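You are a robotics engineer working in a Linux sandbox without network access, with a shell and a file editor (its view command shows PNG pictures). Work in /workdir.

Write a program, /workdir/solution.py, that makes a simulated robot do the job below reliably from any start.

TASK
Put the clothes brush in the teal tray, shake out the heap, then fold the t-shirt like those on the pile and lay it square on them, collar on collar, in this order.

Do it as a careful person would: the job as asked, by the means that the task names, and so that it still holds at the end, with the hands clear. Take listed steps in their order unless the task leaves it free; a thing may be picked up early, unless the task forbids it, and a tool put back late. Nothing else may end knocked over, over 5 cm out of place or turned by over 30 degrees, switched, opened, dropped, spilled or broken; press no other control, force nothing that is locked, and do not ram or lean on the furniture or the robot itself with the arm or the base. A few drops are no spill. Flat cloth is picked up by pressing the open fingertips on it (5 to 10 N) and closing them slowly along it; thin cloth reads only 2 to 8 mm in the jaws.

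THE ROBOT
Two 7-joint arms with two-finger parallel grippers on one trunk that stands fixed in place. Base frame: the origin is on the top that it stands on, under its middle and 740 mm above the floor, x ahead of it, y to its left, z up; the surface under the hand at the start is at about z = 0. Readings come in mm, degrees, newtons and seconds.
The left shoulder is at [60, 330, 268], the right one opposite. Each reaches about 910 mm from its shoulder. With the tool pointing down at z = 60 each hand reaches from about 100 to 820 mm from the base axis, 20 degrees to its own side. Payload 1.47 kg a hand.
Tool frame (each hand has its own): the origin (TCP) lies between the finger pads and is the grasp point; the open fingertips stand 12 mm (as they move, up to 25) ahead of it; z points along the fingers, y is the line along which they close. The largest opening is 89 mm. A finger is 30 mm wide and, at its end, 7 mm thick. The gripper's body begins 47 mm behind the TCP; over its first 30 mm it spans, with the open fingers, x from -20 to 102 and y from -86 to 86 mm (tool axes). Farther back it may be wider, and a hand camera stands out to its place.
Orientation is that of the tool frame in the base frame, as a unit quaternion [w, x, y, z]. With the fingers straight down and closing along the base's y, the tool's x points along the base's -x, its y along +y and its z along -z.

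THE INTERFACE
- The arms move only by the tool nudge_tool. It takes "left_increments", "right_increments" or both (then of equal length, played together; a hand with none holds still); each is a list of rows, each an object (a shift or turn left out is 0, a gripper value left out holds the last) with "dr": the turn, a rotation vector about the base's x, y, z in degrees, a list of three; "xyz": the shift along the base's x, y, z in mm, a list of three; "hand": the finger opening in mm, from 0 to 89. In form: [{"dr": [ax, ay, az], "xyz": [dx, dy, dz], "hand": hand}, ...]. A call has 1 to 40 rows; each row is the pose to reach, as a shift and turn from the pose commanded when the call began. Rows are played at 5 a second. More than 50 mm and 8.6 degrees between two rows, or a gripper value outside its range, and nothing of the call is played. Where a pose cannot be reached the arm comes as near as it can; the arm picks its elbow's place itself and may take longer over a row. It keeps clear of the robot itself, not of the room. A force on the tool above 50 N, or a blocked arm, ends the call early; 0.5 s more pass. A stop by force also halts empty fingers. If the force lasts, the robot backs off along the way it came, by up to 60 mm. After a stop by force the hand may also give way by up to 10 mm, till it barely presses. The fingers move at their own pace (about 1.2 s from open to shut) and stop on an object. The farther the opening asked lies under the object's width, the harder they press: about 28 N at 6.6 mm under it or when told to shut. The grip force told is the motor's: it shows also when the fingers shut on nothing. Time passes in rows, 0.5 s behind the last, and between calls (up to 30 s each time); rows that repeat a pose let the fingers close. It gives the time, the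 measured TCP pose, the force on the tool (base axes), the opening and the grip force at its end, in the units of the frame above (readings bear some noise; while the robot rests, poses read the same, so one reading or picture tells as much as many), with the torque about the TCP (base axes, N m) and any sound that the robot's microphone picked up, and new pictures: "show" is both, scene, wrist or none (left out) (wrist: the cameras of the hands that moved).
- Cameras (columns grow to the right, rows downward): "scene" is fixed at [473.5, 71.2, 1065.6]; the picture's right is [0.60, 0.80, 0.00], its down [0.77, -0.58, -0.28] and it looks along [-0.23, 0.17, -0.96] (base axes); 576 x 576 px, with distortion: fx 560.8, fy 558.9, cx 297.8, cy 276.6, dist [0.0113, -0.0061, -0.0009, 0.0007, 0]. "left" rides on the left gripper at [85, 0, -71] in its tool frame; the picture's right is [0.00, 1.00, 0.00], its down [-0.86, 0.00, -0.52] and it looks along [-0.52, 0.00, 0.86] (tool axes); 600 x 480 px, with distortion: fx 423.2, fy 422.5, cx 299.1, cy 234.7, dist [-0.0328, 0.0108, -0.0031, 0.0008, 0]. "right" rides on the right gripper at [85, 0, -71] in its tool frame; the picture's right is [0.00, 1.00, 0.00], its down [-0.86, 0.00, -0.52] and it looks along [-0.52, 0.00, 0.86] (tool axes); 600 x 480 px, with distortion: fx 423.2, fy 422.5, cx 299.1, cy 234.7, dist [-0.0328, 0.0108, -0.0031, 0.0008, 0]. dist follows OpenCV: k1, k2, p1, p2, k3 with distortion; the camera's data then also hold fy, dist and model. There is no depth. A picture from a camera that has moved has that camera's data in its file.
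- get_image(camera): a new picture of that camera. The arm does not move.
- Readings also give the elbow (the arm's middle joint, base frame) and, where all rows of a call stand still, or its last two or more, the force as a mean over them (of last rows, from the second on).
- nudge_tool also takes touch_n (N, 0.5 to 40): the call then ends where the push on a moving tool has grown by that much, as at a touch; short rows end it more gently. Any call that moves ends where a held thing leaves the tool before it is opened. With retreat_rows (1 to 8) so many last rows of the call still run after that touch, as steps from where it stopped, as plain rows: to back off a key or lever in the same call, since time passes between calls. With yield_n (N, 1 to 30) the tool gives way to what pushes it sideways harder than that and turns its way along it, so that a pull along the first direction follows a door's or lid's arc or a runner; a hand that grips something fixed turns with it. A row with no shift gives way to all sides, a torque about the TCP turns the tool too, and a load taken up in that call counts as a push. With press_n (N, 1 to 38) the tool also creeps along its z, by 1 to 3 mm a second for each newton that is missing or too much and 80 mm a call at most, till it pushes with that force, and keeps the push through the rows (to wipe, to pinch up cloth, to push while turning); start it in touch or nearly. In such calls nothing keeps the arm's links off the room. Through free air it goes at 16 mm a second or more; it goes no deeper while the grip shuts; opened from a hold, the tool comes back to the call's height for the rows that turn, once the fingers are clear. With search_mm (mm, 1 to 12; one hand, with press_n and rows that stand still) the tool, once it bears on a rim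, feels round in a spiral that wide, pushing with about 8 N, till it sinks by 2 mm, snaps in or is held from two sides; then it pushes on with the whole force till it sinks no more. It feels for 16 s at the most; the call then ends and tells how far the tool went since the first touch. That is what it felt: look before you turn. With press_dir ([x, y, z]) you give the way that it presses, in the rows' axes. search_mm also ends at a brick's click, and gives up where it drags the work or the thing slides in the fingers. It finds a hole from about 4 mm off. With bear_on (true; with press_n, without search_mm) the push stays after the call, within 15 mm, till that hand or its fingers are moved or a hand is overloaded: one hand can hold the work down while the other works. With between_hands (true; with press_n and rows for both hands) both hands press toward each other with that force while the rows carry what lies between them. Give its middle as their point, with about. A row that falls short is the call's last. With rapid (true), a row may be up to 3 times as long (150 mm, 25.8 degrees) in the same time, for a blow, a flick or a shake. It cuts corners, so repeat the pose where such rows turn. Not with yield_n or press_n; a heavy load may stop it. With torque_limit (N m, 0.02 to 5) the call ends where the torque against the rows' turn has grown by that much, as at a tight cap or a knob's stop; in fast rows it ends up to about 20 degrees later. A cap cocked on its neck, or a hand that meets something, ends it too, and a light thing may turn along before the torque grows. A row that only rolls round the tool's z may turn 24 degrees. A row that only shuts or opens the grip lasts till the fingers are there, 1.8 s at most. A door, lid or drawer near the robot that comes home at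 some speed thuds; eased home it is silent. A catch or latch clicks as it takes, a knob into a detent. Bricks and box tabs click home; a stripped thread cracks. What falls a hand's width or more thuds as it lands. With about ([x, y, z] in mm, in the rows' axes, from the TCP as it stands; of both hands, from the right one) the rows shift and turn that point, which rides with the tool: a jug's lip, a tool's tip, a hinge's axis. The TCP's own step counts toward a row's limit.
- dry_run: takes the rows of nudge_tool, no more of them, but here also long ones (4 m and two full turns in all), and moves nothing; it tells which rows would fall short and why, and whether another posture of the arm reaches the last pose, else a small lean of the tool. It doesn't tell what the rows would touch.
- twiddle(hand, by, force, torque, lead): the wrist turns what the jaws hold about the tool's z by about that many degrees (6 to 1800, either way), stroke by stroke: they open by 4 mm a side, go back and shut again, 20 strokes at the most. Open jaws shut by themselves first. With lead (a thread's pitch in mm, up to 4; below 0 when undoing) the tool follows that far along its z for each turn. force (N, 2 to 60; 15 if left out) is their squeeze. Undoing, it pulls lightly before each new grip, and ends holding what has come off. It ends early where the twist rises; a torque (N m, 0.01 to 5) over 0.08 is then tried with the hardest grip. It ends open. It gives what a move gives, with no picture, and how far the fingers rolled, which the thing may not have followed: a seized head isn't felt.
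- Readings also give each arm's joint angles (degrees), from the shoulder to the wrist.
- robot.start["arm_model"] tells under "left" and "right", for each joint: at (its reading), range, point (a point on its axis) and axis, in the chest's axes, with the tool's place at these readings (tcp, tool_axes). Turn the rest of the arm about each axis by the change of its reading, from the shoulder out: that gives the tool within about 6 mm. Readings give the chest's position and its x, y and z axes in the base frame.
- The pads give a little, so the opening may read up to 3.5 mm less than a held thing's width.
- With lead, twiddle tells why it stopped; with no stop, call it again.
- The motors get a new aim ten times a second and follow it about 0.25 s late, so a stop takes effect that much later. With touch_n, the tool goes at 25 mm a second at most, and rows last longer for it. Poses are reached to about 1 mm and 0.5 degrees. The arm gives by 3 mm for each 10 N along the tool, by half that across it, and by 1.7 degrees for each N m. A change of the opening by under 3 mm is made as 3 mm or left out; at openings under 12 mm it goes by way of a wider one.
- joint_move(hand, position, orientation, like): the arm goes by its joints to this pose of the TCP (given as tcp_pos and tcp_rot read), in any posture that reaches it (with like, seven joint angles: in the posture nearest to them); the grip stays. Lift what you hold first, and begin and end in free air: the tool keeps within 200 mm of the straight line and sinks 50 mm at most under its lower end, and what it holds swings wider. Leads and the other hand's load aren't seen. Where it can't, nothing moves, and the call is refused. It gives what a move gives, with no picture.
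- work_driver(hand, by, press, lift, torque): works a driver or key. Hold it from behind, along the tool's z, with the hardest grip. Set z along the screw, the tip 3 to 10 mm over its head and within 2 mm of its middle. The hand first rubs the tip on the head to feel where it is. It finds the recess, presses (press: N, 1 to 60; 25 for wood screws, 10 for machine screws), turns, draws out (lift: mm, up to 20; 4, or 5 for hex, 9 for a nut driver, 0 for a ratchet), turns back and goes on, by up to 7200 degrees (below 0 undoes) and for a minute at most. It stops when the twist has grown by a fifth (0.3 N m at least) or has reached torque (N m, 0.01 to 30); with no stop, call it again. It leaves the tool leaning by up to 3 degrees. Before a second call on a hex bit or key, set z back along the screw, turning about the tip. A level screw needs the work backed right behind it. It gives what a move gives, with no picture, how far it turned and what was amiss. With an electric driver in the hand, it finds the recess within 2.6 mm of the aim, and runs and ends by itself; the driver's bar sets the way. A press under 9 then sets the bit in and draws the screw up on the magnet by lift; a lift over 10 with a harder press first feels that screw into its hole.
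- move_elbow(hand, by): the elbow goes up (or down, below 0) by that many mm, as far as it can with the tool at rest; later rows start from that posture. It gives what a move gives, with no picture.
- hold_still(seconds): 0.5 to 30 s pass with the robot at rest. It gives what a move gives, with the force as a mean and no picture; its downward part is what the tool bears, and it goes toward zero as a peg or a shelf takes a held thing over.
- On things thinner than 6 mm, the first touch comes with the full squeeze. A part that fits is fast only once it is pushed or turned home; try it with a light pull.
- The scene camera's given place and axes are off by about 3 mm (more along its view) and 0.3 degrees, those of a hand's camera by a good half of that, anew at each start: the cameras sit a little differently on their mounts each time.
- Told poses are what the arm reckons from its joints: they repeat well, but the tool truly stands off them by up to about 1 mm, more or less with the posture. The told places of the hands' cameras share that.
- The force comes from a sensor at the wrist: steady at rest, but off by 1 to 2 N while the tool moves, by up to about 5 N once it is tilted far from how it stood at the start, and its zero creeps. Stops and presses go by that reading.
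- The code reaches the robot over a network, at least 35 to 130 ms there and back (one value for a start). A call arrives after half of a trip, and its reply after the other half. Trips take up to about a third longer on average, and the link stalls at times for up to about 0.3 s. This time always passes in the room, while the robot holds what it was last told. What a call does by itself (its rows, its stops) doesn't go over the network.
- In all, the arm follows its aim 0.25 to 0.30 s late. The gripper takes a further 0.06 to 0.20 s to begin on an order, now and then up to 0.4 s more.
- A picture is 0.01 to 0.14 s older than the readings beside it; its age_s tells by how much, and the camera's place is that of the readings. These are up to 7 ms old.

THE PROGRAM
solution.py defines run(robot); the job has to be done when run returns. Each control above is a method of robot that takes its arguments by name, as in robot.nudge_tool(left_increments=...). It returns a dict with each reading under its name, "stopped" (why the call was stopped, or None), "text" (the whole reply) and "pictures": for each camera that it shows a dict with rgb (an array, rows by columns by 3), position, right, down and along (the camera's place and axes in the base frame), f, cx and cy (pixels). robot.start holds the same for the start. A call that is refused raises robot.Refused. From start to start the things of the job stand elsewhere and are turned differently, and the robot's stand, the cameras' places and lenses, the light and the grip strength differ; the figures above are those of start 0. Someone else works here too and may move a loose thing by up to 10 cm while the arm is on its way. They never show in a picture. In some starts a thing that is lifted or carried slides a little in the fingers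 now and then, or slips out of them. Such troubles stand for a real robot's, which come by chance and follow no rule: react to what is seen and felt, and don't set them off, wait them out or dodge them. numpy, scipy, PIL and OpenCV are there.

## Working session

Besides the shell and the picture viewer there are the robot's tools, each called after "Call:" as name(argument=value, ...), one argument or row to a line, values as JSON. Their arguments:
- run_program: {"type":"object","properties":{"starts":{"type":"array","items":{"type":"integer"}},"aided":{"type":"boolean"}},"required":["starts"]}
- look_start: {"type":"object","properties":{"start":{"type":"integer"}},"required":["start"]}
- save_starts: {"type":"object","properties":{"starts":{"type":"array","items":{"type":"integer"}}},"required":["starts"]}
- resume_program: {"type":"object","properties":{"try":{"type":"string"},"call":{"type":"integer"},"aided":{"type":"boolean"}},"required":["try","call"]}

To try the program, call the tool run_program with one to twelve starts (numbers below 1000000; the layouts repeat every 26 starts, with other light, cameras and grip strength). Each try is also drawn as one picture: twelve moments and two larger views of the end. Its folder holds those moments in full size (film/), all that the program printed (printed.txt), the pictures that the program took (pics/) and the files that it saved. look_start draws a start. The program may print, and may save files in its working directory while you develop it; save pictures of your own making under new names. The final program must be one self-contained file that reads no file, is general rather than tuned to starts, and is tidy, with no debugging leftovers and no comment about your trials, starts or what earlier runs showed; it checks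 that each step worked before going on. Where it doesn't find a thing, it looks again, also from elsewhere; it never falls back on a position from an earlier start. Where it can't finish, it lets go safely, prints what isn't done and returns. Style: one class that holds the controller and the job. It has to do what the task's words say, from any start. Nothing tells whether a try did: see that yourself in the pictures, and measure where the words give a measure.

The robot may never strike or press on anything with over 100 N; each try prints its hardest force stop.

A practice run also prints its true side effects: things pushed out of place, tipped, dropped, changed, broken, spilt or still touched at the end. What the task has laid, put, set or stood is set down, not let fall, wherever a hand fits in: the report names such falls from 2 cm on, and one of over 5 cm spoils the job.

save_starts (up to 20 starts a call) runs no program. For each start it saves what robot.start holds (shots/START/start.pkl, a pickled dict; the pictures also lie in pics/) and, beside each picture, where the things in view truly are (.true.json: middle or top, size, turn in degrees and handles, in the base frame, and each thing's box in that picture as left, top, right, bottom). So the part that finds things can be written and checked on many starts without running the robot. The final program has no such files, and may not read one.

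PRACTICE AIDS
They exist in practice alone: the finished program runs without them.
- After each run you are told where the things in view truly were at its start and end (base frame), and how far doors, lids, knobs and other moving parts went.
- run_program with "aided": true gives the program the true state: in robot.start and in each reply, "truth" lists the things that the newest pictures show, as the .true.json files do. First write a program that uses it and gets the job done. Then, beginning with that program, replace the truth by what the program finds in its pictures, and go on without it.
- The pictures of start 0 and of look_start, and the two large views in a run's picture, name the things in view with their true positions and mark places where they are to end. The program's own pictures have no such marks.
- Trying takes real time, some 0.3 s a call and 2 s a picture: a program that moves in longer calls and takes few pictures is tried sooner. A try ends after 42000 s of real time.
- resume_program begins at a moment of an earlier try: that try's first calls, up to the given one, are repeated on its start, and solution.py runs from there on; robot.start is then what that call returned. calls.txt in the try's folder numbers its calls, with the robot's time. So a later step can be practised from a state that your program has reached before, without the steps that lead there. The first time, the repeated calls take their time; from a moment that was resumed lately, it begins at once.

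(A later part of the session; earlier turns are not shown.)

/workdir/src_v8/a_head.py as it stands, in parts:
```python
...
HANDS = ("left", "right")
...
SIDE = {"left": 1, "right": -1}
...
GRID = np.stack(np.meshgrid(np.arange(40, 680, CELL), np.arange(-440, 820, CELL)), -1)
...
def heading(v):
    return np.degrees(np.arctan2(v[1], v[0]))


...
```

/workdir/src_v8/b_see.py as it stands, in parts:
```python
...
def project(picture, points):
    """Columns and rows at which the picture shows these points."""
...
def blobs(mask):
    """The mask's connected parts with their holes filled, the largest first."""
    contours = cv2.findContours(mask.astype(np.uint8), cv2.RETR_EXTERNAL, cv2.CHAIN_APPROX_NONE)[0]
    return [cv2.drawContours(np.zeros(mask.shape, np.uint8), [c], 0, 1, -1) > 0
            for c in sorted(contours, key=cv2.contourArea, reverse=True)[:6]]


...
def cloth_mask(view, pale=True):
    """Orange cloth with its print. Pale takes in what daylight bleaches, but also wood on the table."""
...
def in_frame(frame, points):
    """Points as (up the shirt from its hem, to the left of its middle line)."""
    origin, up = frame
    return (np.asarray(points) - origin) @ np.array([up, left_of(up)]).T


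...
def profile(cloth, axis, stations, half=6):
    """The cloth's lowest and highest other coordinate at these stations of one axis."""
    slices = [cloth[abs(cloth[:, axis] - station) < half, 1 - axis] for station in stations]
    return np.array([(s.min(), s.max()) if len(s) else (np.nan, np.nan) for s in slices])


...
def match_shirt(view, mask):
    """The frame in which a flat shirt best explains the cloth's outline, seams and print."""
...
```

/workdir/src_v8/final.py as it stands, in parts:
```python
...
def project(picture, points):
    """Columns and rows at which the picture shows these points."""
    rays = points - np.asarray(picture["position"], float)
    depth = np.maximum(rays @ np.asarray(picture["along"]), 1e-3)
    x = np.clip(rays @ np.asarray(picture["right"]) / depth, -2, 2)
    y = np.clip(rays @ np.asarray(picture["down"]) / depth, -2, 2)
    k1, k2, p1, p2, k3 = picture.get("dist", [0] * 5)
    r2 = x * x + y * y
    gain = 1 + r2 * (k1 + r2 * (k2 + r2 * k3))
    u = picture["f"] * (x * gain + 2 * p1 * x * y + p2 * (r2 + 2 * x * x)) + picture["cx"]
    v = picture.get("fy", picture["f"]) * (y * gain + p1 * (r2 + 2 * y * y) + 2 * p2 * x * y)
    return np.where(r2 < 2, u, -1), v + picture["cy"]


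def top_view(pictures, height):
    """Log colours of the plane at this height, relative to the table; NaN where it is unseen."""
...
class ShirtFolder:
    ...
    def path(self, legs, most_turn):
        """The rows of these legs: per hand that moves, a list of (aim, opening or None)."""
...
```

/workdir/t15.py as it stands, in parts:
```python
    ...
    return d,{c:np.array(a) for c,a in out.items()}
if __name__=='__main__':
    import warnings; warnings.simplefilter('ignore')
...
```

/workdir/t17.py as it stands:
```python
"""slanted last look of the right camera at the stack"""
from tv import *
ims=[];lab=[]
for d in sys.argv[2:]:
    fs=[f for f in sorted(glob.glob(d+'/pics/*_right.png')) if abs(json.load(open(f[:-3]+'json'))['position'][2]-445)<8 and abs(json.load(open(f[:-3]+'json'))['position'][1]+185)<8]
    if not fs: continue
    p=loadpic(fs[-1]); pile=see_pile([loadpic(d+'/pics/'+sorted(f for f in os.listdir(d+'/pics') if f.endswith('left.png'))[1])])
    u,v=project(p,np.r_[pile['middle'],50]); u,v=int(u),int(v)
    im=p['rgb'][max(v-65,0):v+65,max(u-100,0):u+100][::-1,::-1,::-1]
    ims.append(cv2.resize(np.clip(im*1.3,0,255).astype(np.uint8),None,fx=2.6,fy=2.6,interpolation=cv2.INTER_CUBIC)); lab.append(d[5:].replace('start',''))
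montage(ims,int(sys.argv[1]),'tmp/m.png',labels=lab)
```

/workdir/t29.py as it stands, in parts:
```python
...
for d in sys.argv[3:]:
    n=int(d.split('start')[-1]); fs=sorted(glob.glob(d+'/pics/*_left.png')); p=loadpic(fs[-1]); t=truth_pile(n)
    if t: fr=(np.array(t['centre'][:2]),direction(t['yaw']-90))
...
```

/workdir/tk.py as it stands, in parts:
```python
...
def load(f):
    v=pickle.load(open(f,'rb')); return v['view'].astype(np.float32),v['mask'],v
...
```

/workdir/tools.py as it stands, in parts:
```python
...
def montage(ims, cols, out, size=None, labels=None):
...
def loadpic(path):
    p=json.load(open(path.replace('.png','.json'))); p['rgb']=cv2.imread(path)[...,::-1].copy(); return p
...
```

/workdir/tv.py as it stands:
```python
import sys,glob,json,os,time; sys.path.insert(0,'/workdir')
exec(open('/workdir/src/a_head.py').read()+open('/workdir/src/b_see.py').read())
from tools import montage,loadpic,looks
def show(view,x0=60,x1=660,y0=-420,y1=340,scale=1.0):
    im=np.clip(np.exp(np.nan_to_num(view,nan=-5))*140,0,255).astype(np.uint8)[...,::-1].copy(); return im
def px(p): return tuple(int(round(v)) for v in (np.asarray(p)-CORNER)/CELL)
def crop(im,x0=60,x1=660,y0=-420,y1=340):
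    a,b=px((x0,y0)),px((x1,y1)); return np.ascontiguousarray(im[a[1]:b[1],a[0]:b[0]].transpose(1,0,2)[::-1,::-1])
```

View /workdir/tmp/m.png

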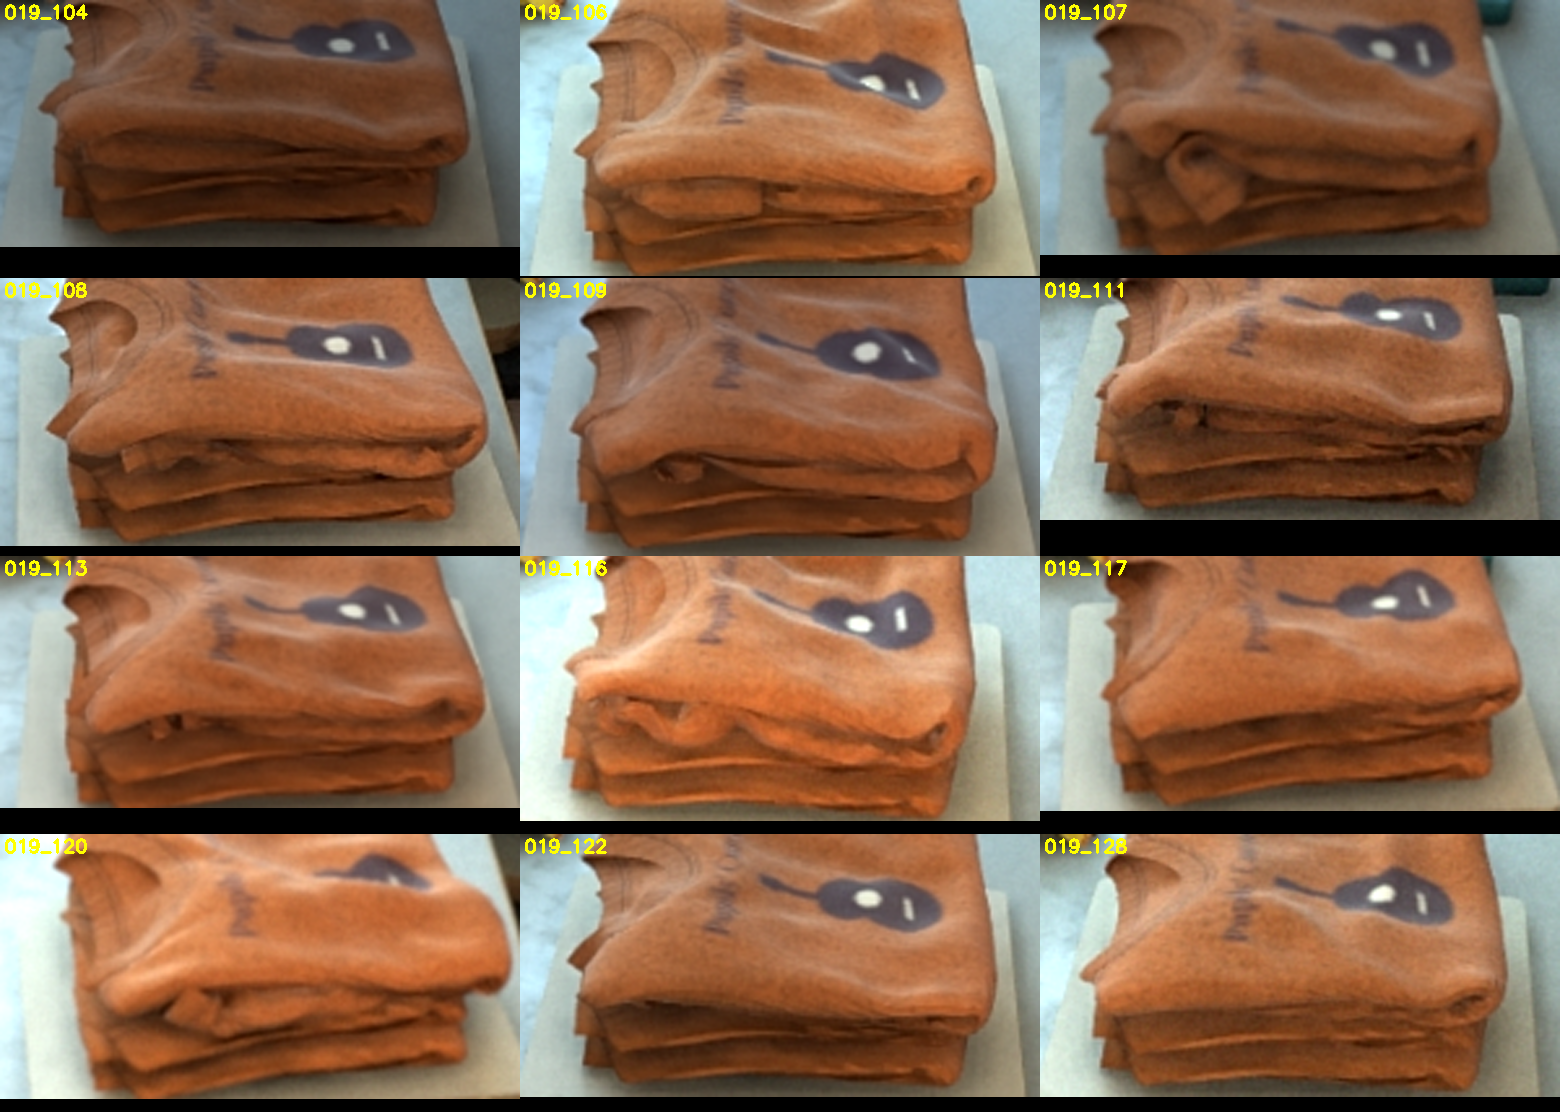

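View /workdir/runs/019_start107/film.png

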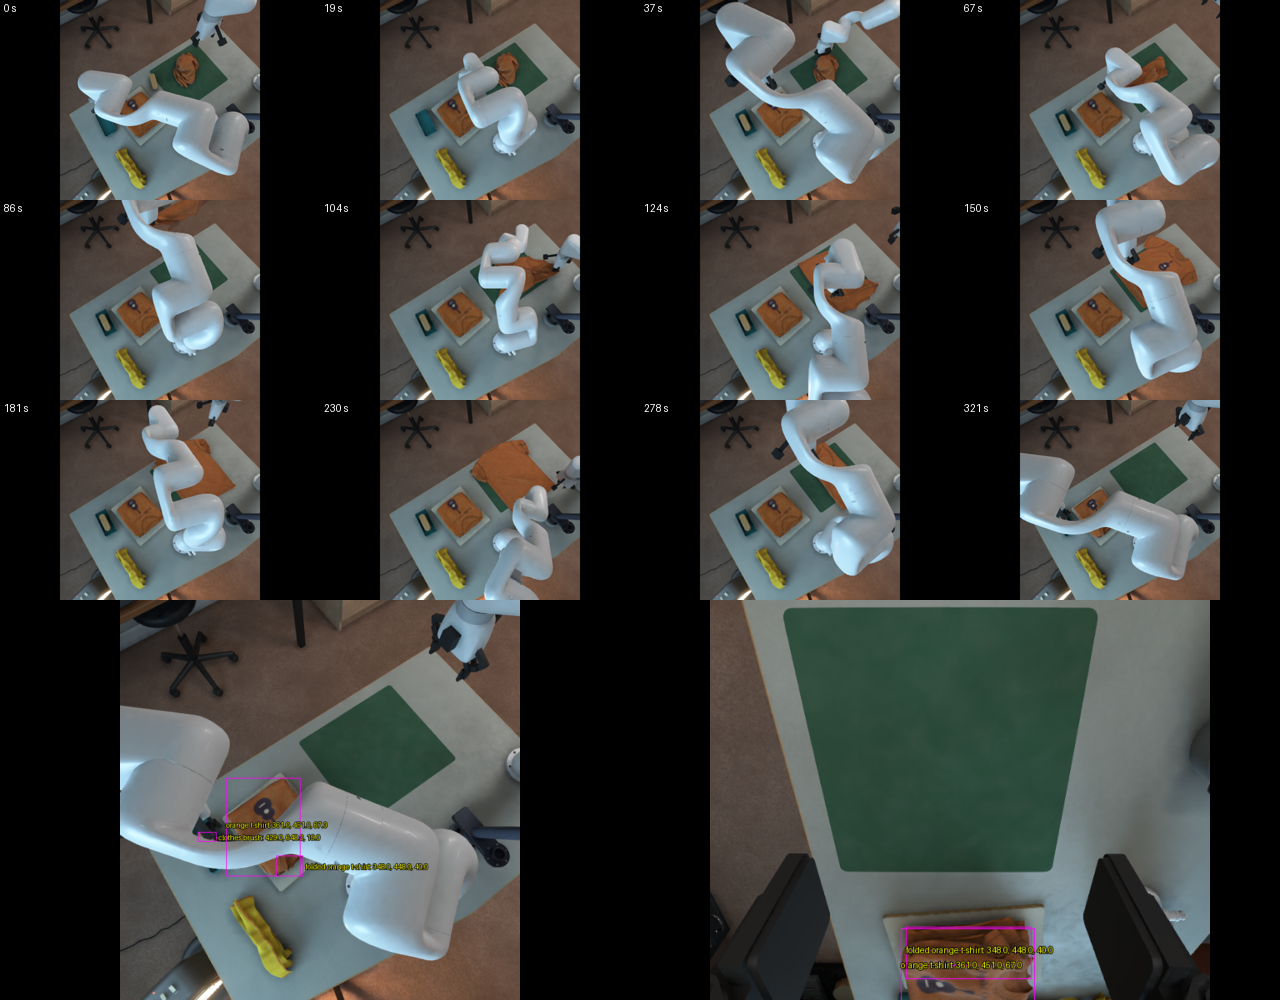

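```bash
cd /workdir; cat > t30.py <<'E'
"""the last N mat views of unaided tries: python3 t30.py N SCALE COLS dirs"""
from tv import *
def looks(d):
    out=[]
    for f in sorted(glob.glob(d+'/pics/*_left.png')):
        g=f.replace('left','right'); 
        if not os.path.exists(g):
            k=int(os.path.basename(f)[:3]); g=f'{d}/pics/{k+1:03d}_right.png'
            if not os.path.exists(g): continue
        a,b=(json.load(open(x[:-3]+'json'))['position'] for x in (f,g))
        if abs(a[1]-345)<8 and abs(b[1]+385)<8 and a[2]>560: out.append((f,g))
    return out
if __name__=='__main__':
    N,k=int(sys.argv[1]),float(sys.argv[2]); rows=[];lab=[]
    for d in sys.argv[4:]:
        row=[]
        for f,g in looks(d)[-N:]:
            im=crop(show(top_view([loadpic(f),loadpic(g)],5)),x0=90,x1=650,y0=-290,y1=290)
            row.append(cv2.resize(im,None,fx=k,fy=k,interpolation=cv2.INTER_AREA if k<1 else cv2.INTER_CUBIC))
        rows.append(np.hstack(row)); lab.append(d.split('start')[-1])
    montage(rows,int(sys.argv[3]),'tmp/m.png',labels=lab)
E
python3 t30.py 4 0.8 2 runs/019_* && echo ok
```

```text
ok
```

View /workdir/tmp/m.png

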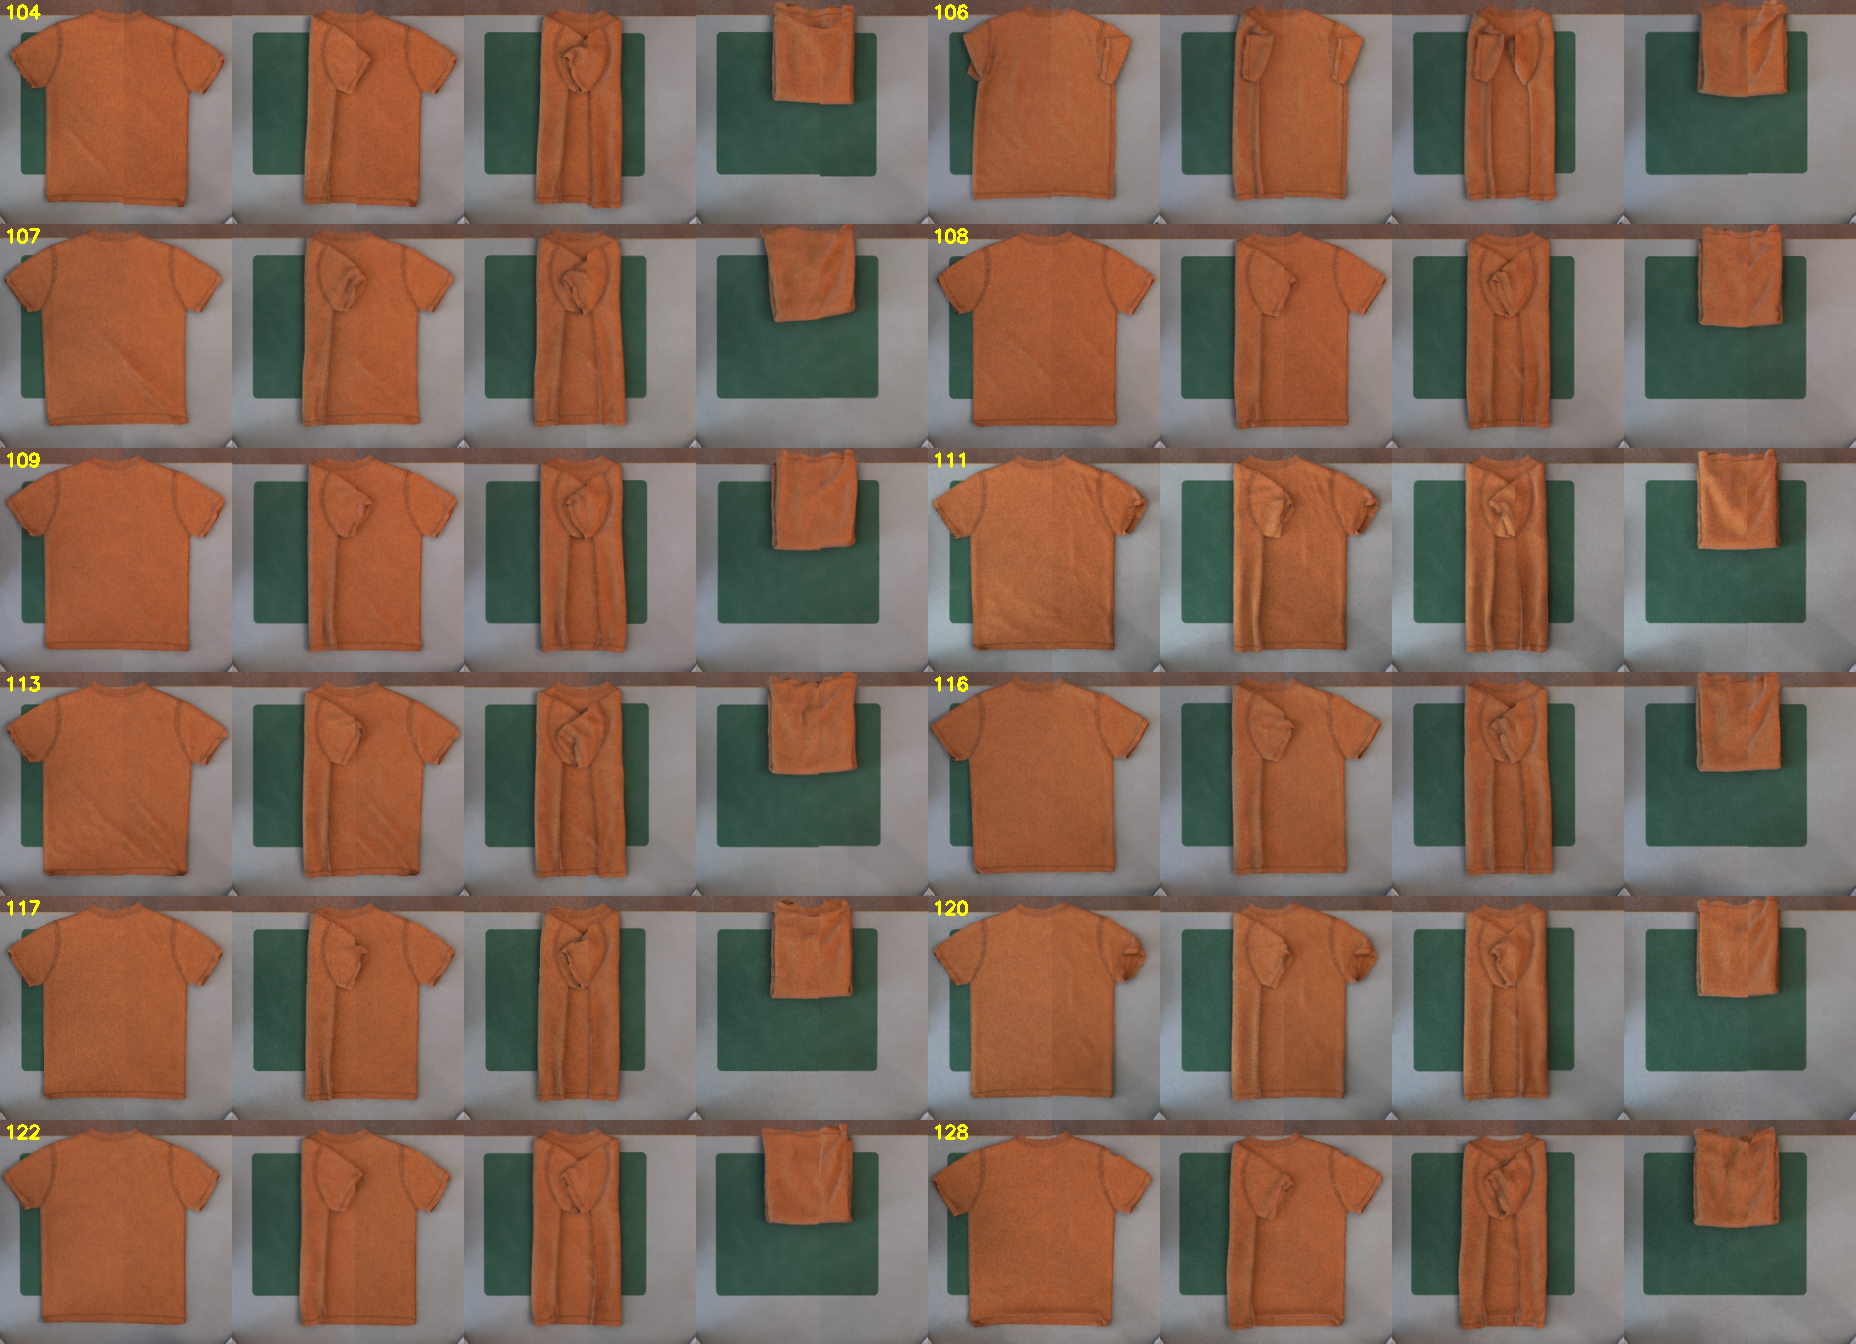

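```bash
cd /workdir; cat > t31.py <<'E'
"""packet (last mat view), from each camera"""
from t30 import *
ims=[];lab=[]
for d in sys.argv[1:]:
    f,g=looks(d)[-1]; row=[]
    for x in (f,g):
        p=loadpic(x); a,b=np.meshgrid(np.arange(670,360,-1/1.0),np.arange(160,-160,-1/1.0),indexing='ij')
        u,v=project(p,np.dstack([a,b,a*0+20])); im=cv2.remap(p['rgb'],u.astype(np.float32),v.astype(np.float32),cv2.INTER_CUBIC)[...,::-1]
        row.append(np.clip(im*(150/np.percentile(im[...,2],80)*1.25),0,255).astype(np.uint8))
    ims.append(np.hstack(row)); lab.append(d.split('start')[-1])
montage(ims,3,'tmp/m.png',labels=lab)
E
python3 t31.py runs/019_* && echo ok
```

```text
ok
```

View /workdir/tmp/m.png

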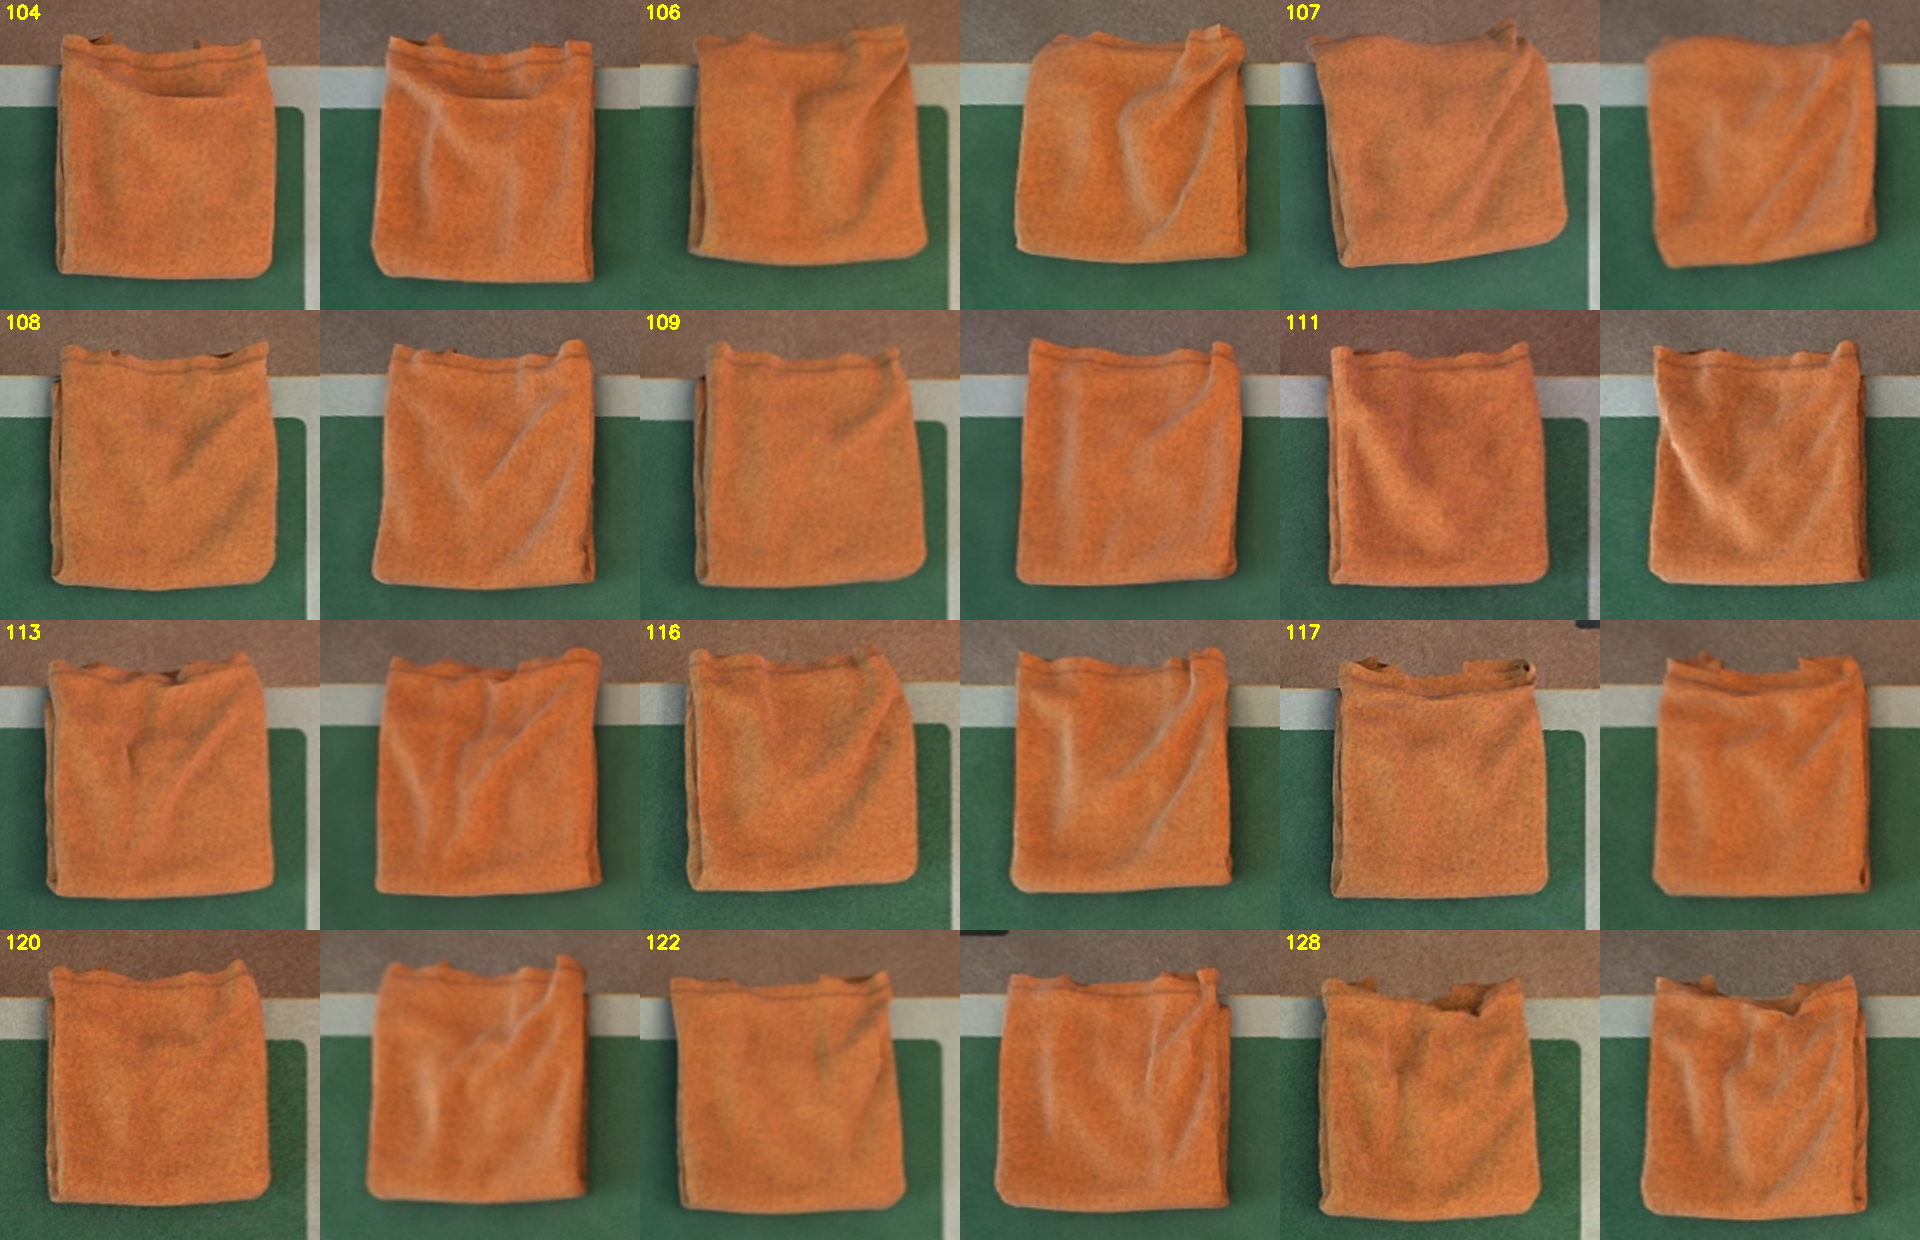

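```bash
cd /workdir; for s in 99 98; do grep -n -A12 "sides" runs/017_start$s/log.txt | head -9 | cut -c1-150; ls runs/017_start$s/f*.jpg | sed 's/.*\/f//' | tr '\n' ' '; echo; done
```

```text
58:#116 264/8433 sides 9.4 | l [371,261,489] o88.8 Fz0.0 r [370,-299,490] o88.8 Fz0.0
59-#117 268/8468 pressed | l [146,68,4] o43.9 Fz2.0 r [157,-80,3] o44.4 Fz4.0
60-#118 270/8547 pinched | l [169,68,5] o3.2 Fz6.1 r [179,-77,4] o3.2 Fz7.1
61-#120 276/8898 landed | l [605,98,20] o3.2 Fz0.8 r [615,-50,19] o3.2 Fz0.4
62-#122 280/9033 packet v12 ([151,-4] [1,0.07]) | l [369,260,491] o88.8 Fz0.0 r [370,-300,490] o88.8 Fz0.0
63:#122 280/9033 sides 9.4 | l [369,260,491] o88.8 Fz0.0 r [370,-300,490] o88.8 Fz0.0
64-#122 280/9033 plan [252,258] [75,-78] 501.1 | l [369,260,491] o88.8 Fz0.0 r [370,-300,490] o88.8 Fz0.0
65-#124 285/9089 pressed | l [407,87,4] o46.7 Fz9.8 r [424,-64,4] o46.5 Fz6.7
66-#125 288/9241 scooped | l [427,87,9] o7.6 Fz5.4 r [443,-62,9] o8.1 Fz4.4
107_l.jpg 107_r.jpg 108_l.jpg 108_r.jpg 109_l.jpg 109_r.jpg 110_l.jpg 110_r.jpg 111_l.jpg 111_r.jpg 112_l.jpg 112_r.jpg 113_l.jpg 113_r.jpg 114_l.jpg 114_r.jpg 115_l.jpg 115_r.jpg 116_l.jpg 116_r.jpg 117_l.jpg 117_r.jpg 118_l.jpg 118_r.jpg 119_l.jpg 119_r.jpg 120_l.jpg 120_r.jpg 121_l.jpg 121_r.jpg 122_l.jpg 122_r.jpg 123_l.jpg 124_l.jpg 124_r.jpg 125_l.jpg 125_r.jpg 126_l.jpg 126_r.jpg 127_s.jpg 128_l.jpg 128_r.jpg 129_l.jpg 129_r.jpg 130_s.jpg 131_l.jpg 131_r.jpg 132_l.jpg 132_r.jpg 133_s.jpg 134_l.jpg 134_r.jpg 135_r.jpg 136_l.jpg 137_l.jpg 137_r.jpg 138_l.jpg 139_l.jpg 140_l.jpg 141_l.jpg 141_r.jpg 142_r.jpg 143_l.jpg 
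53:#105 247/8991 sides 4.8 | l [370,260,490] o88.4 Fz0.0 r [370,-301,491] o88.4 Fz0.0
54-#106 250/9029 pressed | l [150,75,4] o43.9 Fz4.1 r [150,-83,4] o43.9 Fz3.4
55-#107 252/9119 pinched | l [173,74,5] o2.7 Fz6.5 r [172,-82,4] o3.1 Fz7.1
56-#109 258/9427 landed | l [602,75,19] o2.7 Fz1.2 r [604,-84,19] o3.1 Fz0.2
57-#111 263/9547 packet v11 ([146,-1] [1,-0]) | l [370,260,490] o88.7 Fz0.0 r [370,-300,490] o88.7 Fz0.0
58:#111 263/9547 sides 2.9 | l [370,260,490] o88.7 Fz0.0 r [370,-300,490] o88.7 Fz0.0
59-#111 263/9547 plan [248,250] [80,-78] 495.9 | l [370,260,490] o88.7 Fz0.0 r [370,-300,490] o88.7 Fz0.0
60-#113 268/9604 pressed | l [404,77,5] o45.9 Fz8.7 r [406,-80,4] o46.2 Fz7.7
61-#114 270/9774 scooped | l [422,76,10] o7.5 Fz6.8 r [425,-79,8] o7.5 Fz3.7
096_l.jpg 096_r.jpg 097_l.jpg 097_r.jpg 098_l.jpg 098_r.jpg 099_l.jpg 099_r.jpg 100_l.jpg 100_r.jpg 101_l.jpg 101_r.jpg 102_l.jpg 102_r.jpg 103_l.jpg 103_r.jpg 104_l.jpg 104_r.jpg 105_l.jpg 105_r.jpg 106_l.jpg 106_r.jpg 107_l.jpg 107_r.jpg 108_l.jpg 108_r.jpg 109_l.jpg 109_r.jpg 110_l.jpg 110_r.jpg 111_l.jpg 111_r.jpg 112_l.jpg 113_l.jpg 113_r.jpg 114_l.jpg 114_r.jpg 115_l.jpg 115_r.jpg 116_s.jpg 117_l.jpg 117_r.jpg 118_l.jpg 118_r.jpg 119_s.jpg 120_l.jpg 120_r.jpg 121_l.jpg 121_r.jpg 122_s.jpg 123_l.jpg 123_r.jpg 124_r.jpg 125_l.jpg 126_l.jpg 126_r.jpg 127_l.jpg 127_r.jpg 128_l.jpg 129_l.jpg 129_r.jpg 130_r.jpg 131_l.jpg 
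```

```bash
cd /workdir; python3 - <<'E'
from tv import *
ims=[];lab=[]
for s,k in ((99,117),(98,106)):
    for c in 'lr':
        for n in range(k,k+5):
            im=cv2.imread(f'runs/017_start{s}/f{n:03d}_{c}.jpg'); ims.append(cv2.resize(np.clip(im*1.3,0,255).astype(np.uint8),None,fx=.62,fy=.62,interpolation=cv2.INTER_AREA)); lab.append(f'{s} {n}{c}')
montage(ims,5,'tmp/m.png',labels=lab)
E
grep -A40 '^# 120 ' runs/017_start99/text.txt | grep -E '^#|tcp|force:|joint ang|reach' | cut -c1-120
```

```text
# 120 nudge_tool 
left_tcp_pos: [604.8, 98.4, 44.6]
left_tcp_rot: [0.001, 0.682, 0.731, -0.001]
left_force: [0.0, -0.4, 0.4]
left_gripper_force: 27.4
left_joint angles: [-2.6, 40.9, 30.7, 96.7, -25.9, 49.6, 133.0]
right_tcp_pos: [614.6, -50.1, 43.3]
right_tcp_rot: [-0.001, 0.728, -0.685, -0.001]
right_force: [-0.7, 0.5, 0.4]
right_gripper_force: 28.2
right_joint angles: [-0.2, 48.0, 35.6, 87.3, -31.8, 55.0, 131.4]
# 121 nudge_tool 
left_tcp_pos: [642.2, 101.1, 109.8]
left_tcp_rot: [0.001, 0.682, 0.731, -0.001]
left_force: [-0.3, 0.1, -0.2]
left_gripper_force: 0.1
left_joint angles: [-2.3, 41.3, 32.3, 84.3, -23.6, 61.2, 128.9]
right_tcp_pos: [652.3, -47.8, 108.2]
right_tcp_rot: [-0.001, 0.728, -0.685, -0.001]
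right_force: [-0.4, 0.2, 0.2]
right_gripper_force: 0.1
right_joint angles: [3.0, 49.1, 35.2, 72.6, -28.2, 66.7, 126.1]
```

View /workdir/tmp/m.png

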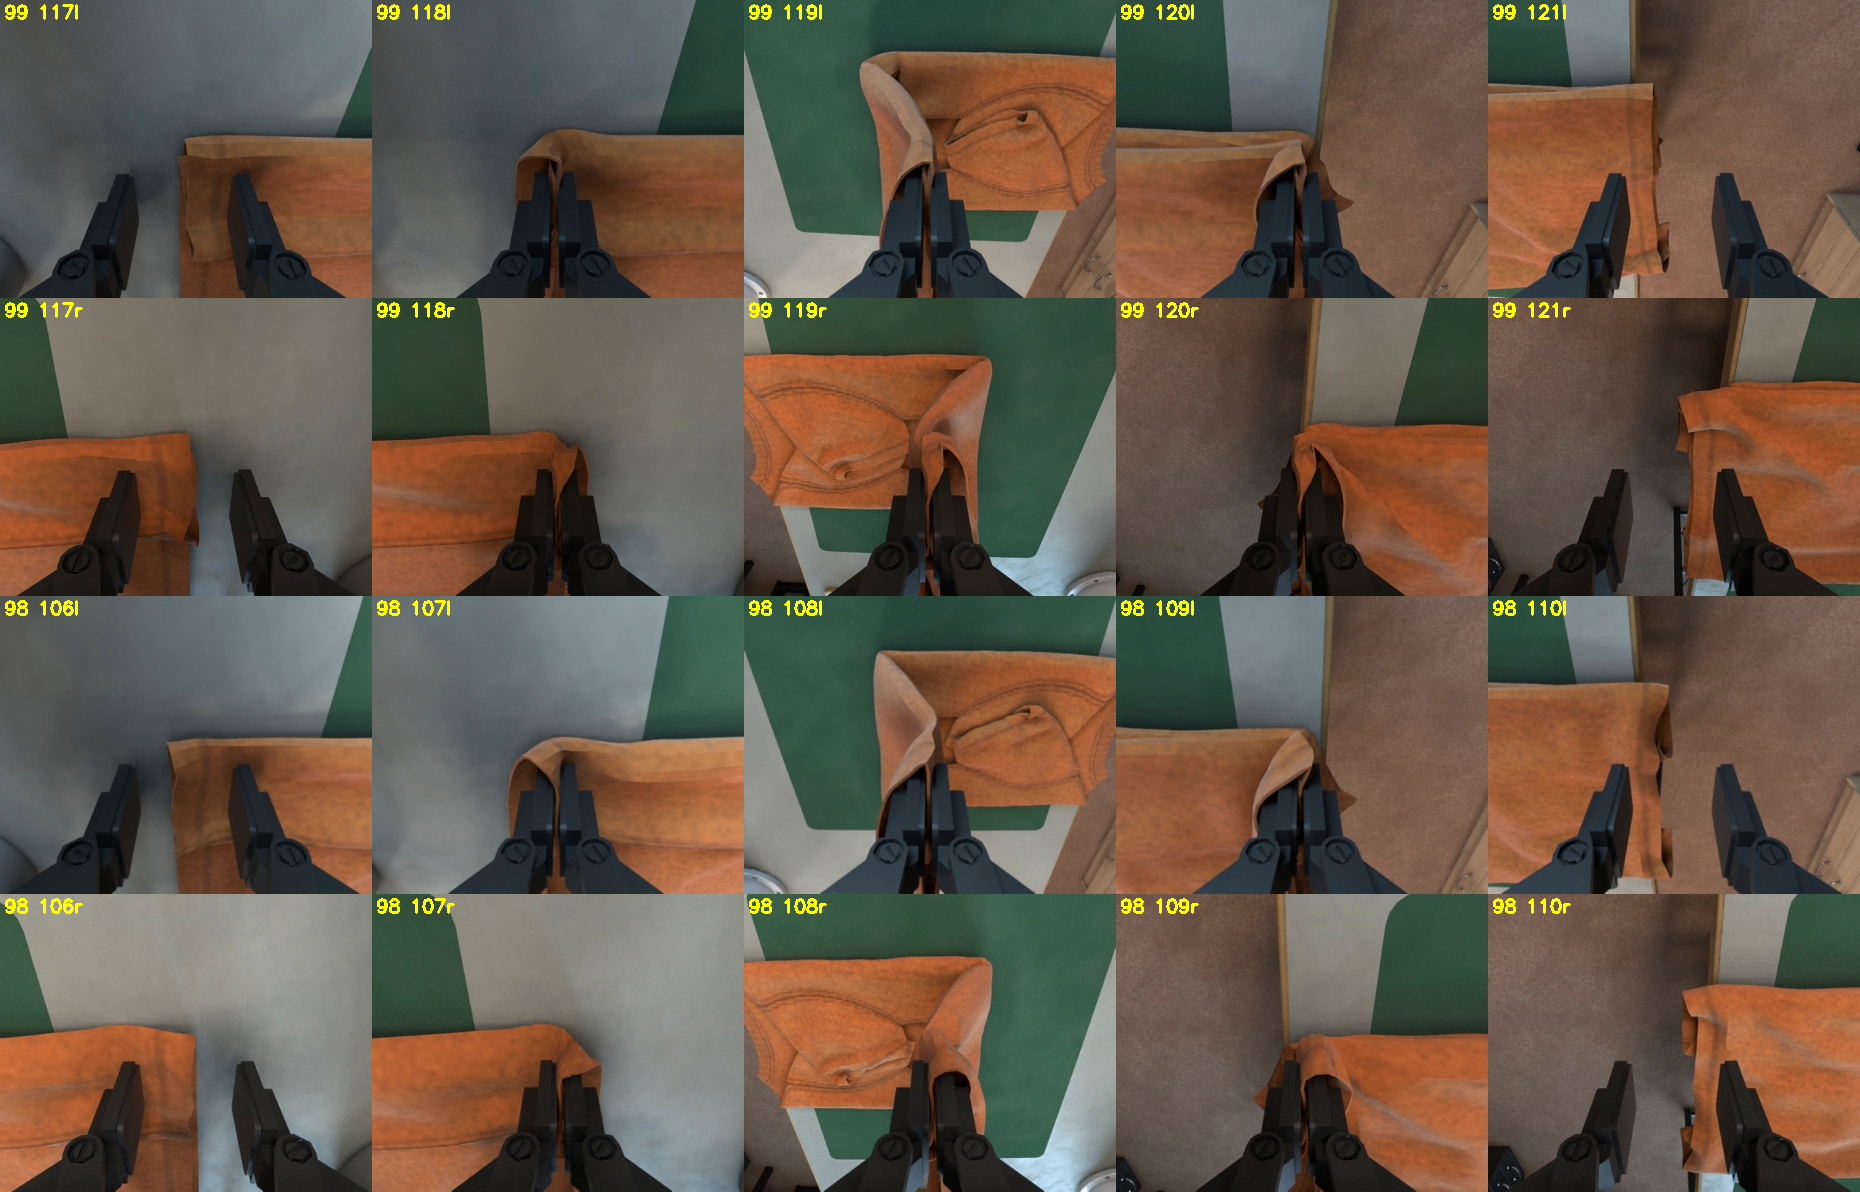

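```bash
cd /workdir; cat > t32.py <<'E'
from t30 import *
def look(fg):
    view=top_view([loadpic(x) for x in fg],5); return view,blobs(cloth_mask(view)&(GRID[...,1]<300))[0]
for d in sys.argv[1:]:
    L=looks(d); view,mask=look(L[-4]); frame=match_shirt(view,mask)
    _,m=look(L[-2]); cloth=in_frame(frame,GRID[m])
    right,left=np.nanmedian(profile(cloth,0,(20,30,40)),0); middle,half=(left+right)/2,max((left-right)/2-31,74)
    st={h:middle+SIDE[h]*half for h in HANDS}; hem=np.nanmedian(profile(cloth,1,range(-70,71,14))[:,0])
    ed={h:profile(cloth,1,[st[h]],12)[0,0] for h in HANDS}
    up=np.median(profile(cloth,0,range(280,430,15)),0)
    _,m=look(L[-1]); c=in_frame(frame,GRID[m]); r2,l2=np.median(profile(c,0,range(280,430,15)),0); mid=(r2+l2)/2; hf=max((l2-r2)/2-26,76)
    pr=profile(c,1,mid+np.array([hf,0,-hf]),10)
    print(d[-3:],'org',frame[0].round(),'ang %.0f'%heading(frame[1]),'hem w',round(right),round(left),'top w',up.round(),'hem %.0f'%hem,'edges',[round(ed[h]) for h in HANDS],'| packet w',round(r2),round(l2),'folds',pr[:,0].round(),'ends',pr[:,1].round(),len(L))
E
python3 t32.py runs/019_*; for s in 107 108; do echo; awk '{printf "%s:%s:%s ", $1,$2,substr($4,1,1)}' runs/019_start$s/calls.txt | cut -c1-3000 | rev | cut -c1-520 | rev; done; ls runs/019_start107/pics | grep png | tail -14 | tr '\n' ' '
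```

```text
104 org [142.  -2.] ang -1 hem w -101 111 top w [-96. 103.] hem -4 edges [-4, -13] | packet w -98 103 folds [254. 251. 249.] ends [498. 484. 497.] 11
106 org [156.  -2.] ang -0 hem w -118 106 top w [-112.  105.] hem -3 edges [-9, -8] | packet w -114 103 folds [257. 251. 258.] ends [483. 476. 494.] 13
107 org [149.  -3.] ang 1 hem w -114 114 top w [-106.  102.] hem -2 edges [-6, -5] | packet w -112 100 folds [258. 260. 273.] ends [492. 483. 503.] 11
108 org [145.  -1.] ang -1 hem w -105 99 top w [-101.  104.] hem -3 edges [-10, -6] | packet w -102 106 folds [252. 247. 254.] ends [496. 483. 504.] 8
109 org [144.  -4.] ang -0 hem w -112 98 top w [-104.  100.] hem -0 edges [-2, -6] | packet w -107 102 folds [252. 250. 260.] ends [500. 484. 502.] 9
111 org [147.  -1.] ang 1 hem w -99 103 top w [-101.   98.] hem -5 edges [-8, -10] | packet w -102 100 folds [252. 249. 252.] ends [494. 483. 498.] 10
113 org [144.   2.] ang 0 hem w -118 106 top w [-110.  103.] hem -6 edges [-9, -10] | packet w -114 102 folds [252. 250. 258.] ends [493. 480. 506.] 12
116 org [149.  -3.] ang 1 hem w -110 104 top w [-106.  100.] hem -4 edges [-7, -7] | packet w -108 100 folds [255. 253. 256.] ends [501. 486. 499.] 11
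117 org [145.   3.] ang -0 hem w -100 102 top w [-100.   97.] hem -6 edges [-11, -8] | packet w -102 98 folds [249. 249. 254.] ends [495. 477. 496.] 13
120 org [149.   3.] ang 0 hem w -105 105 top w [-101.  100.] hem -5 edges [-9, -7] | packet w -104 100 folds [251. 247. 255.] ends [491. 477. 503.] 13
122 org [141.   5.] ang 0 hem w -111 113 top w [-104.  108.] hem -4 edges [-7, -10] | packet w -107 108 folds [251. 246. 252.] ends [487. 481. 496.] 11
128 org [136.   7.] ang -0 hem w -101 111 top w [-104.  106.] hem -2 edges [-10, -6] | packet w -106 106 folds [250. 244. 252.] ends [492. 470. 494.] 9


117_right.png 131_left.png 131_right.png 136_left.png 136_right.png 142_left.png 142_right.png 147_left.png 147_right.png 154_left.png 154_right.png 156_left.png 166_right.png 167_left.png bash: rev: command not found
bash: rev: command not found
bash: rev: command not found
bash: rev: command not found
```

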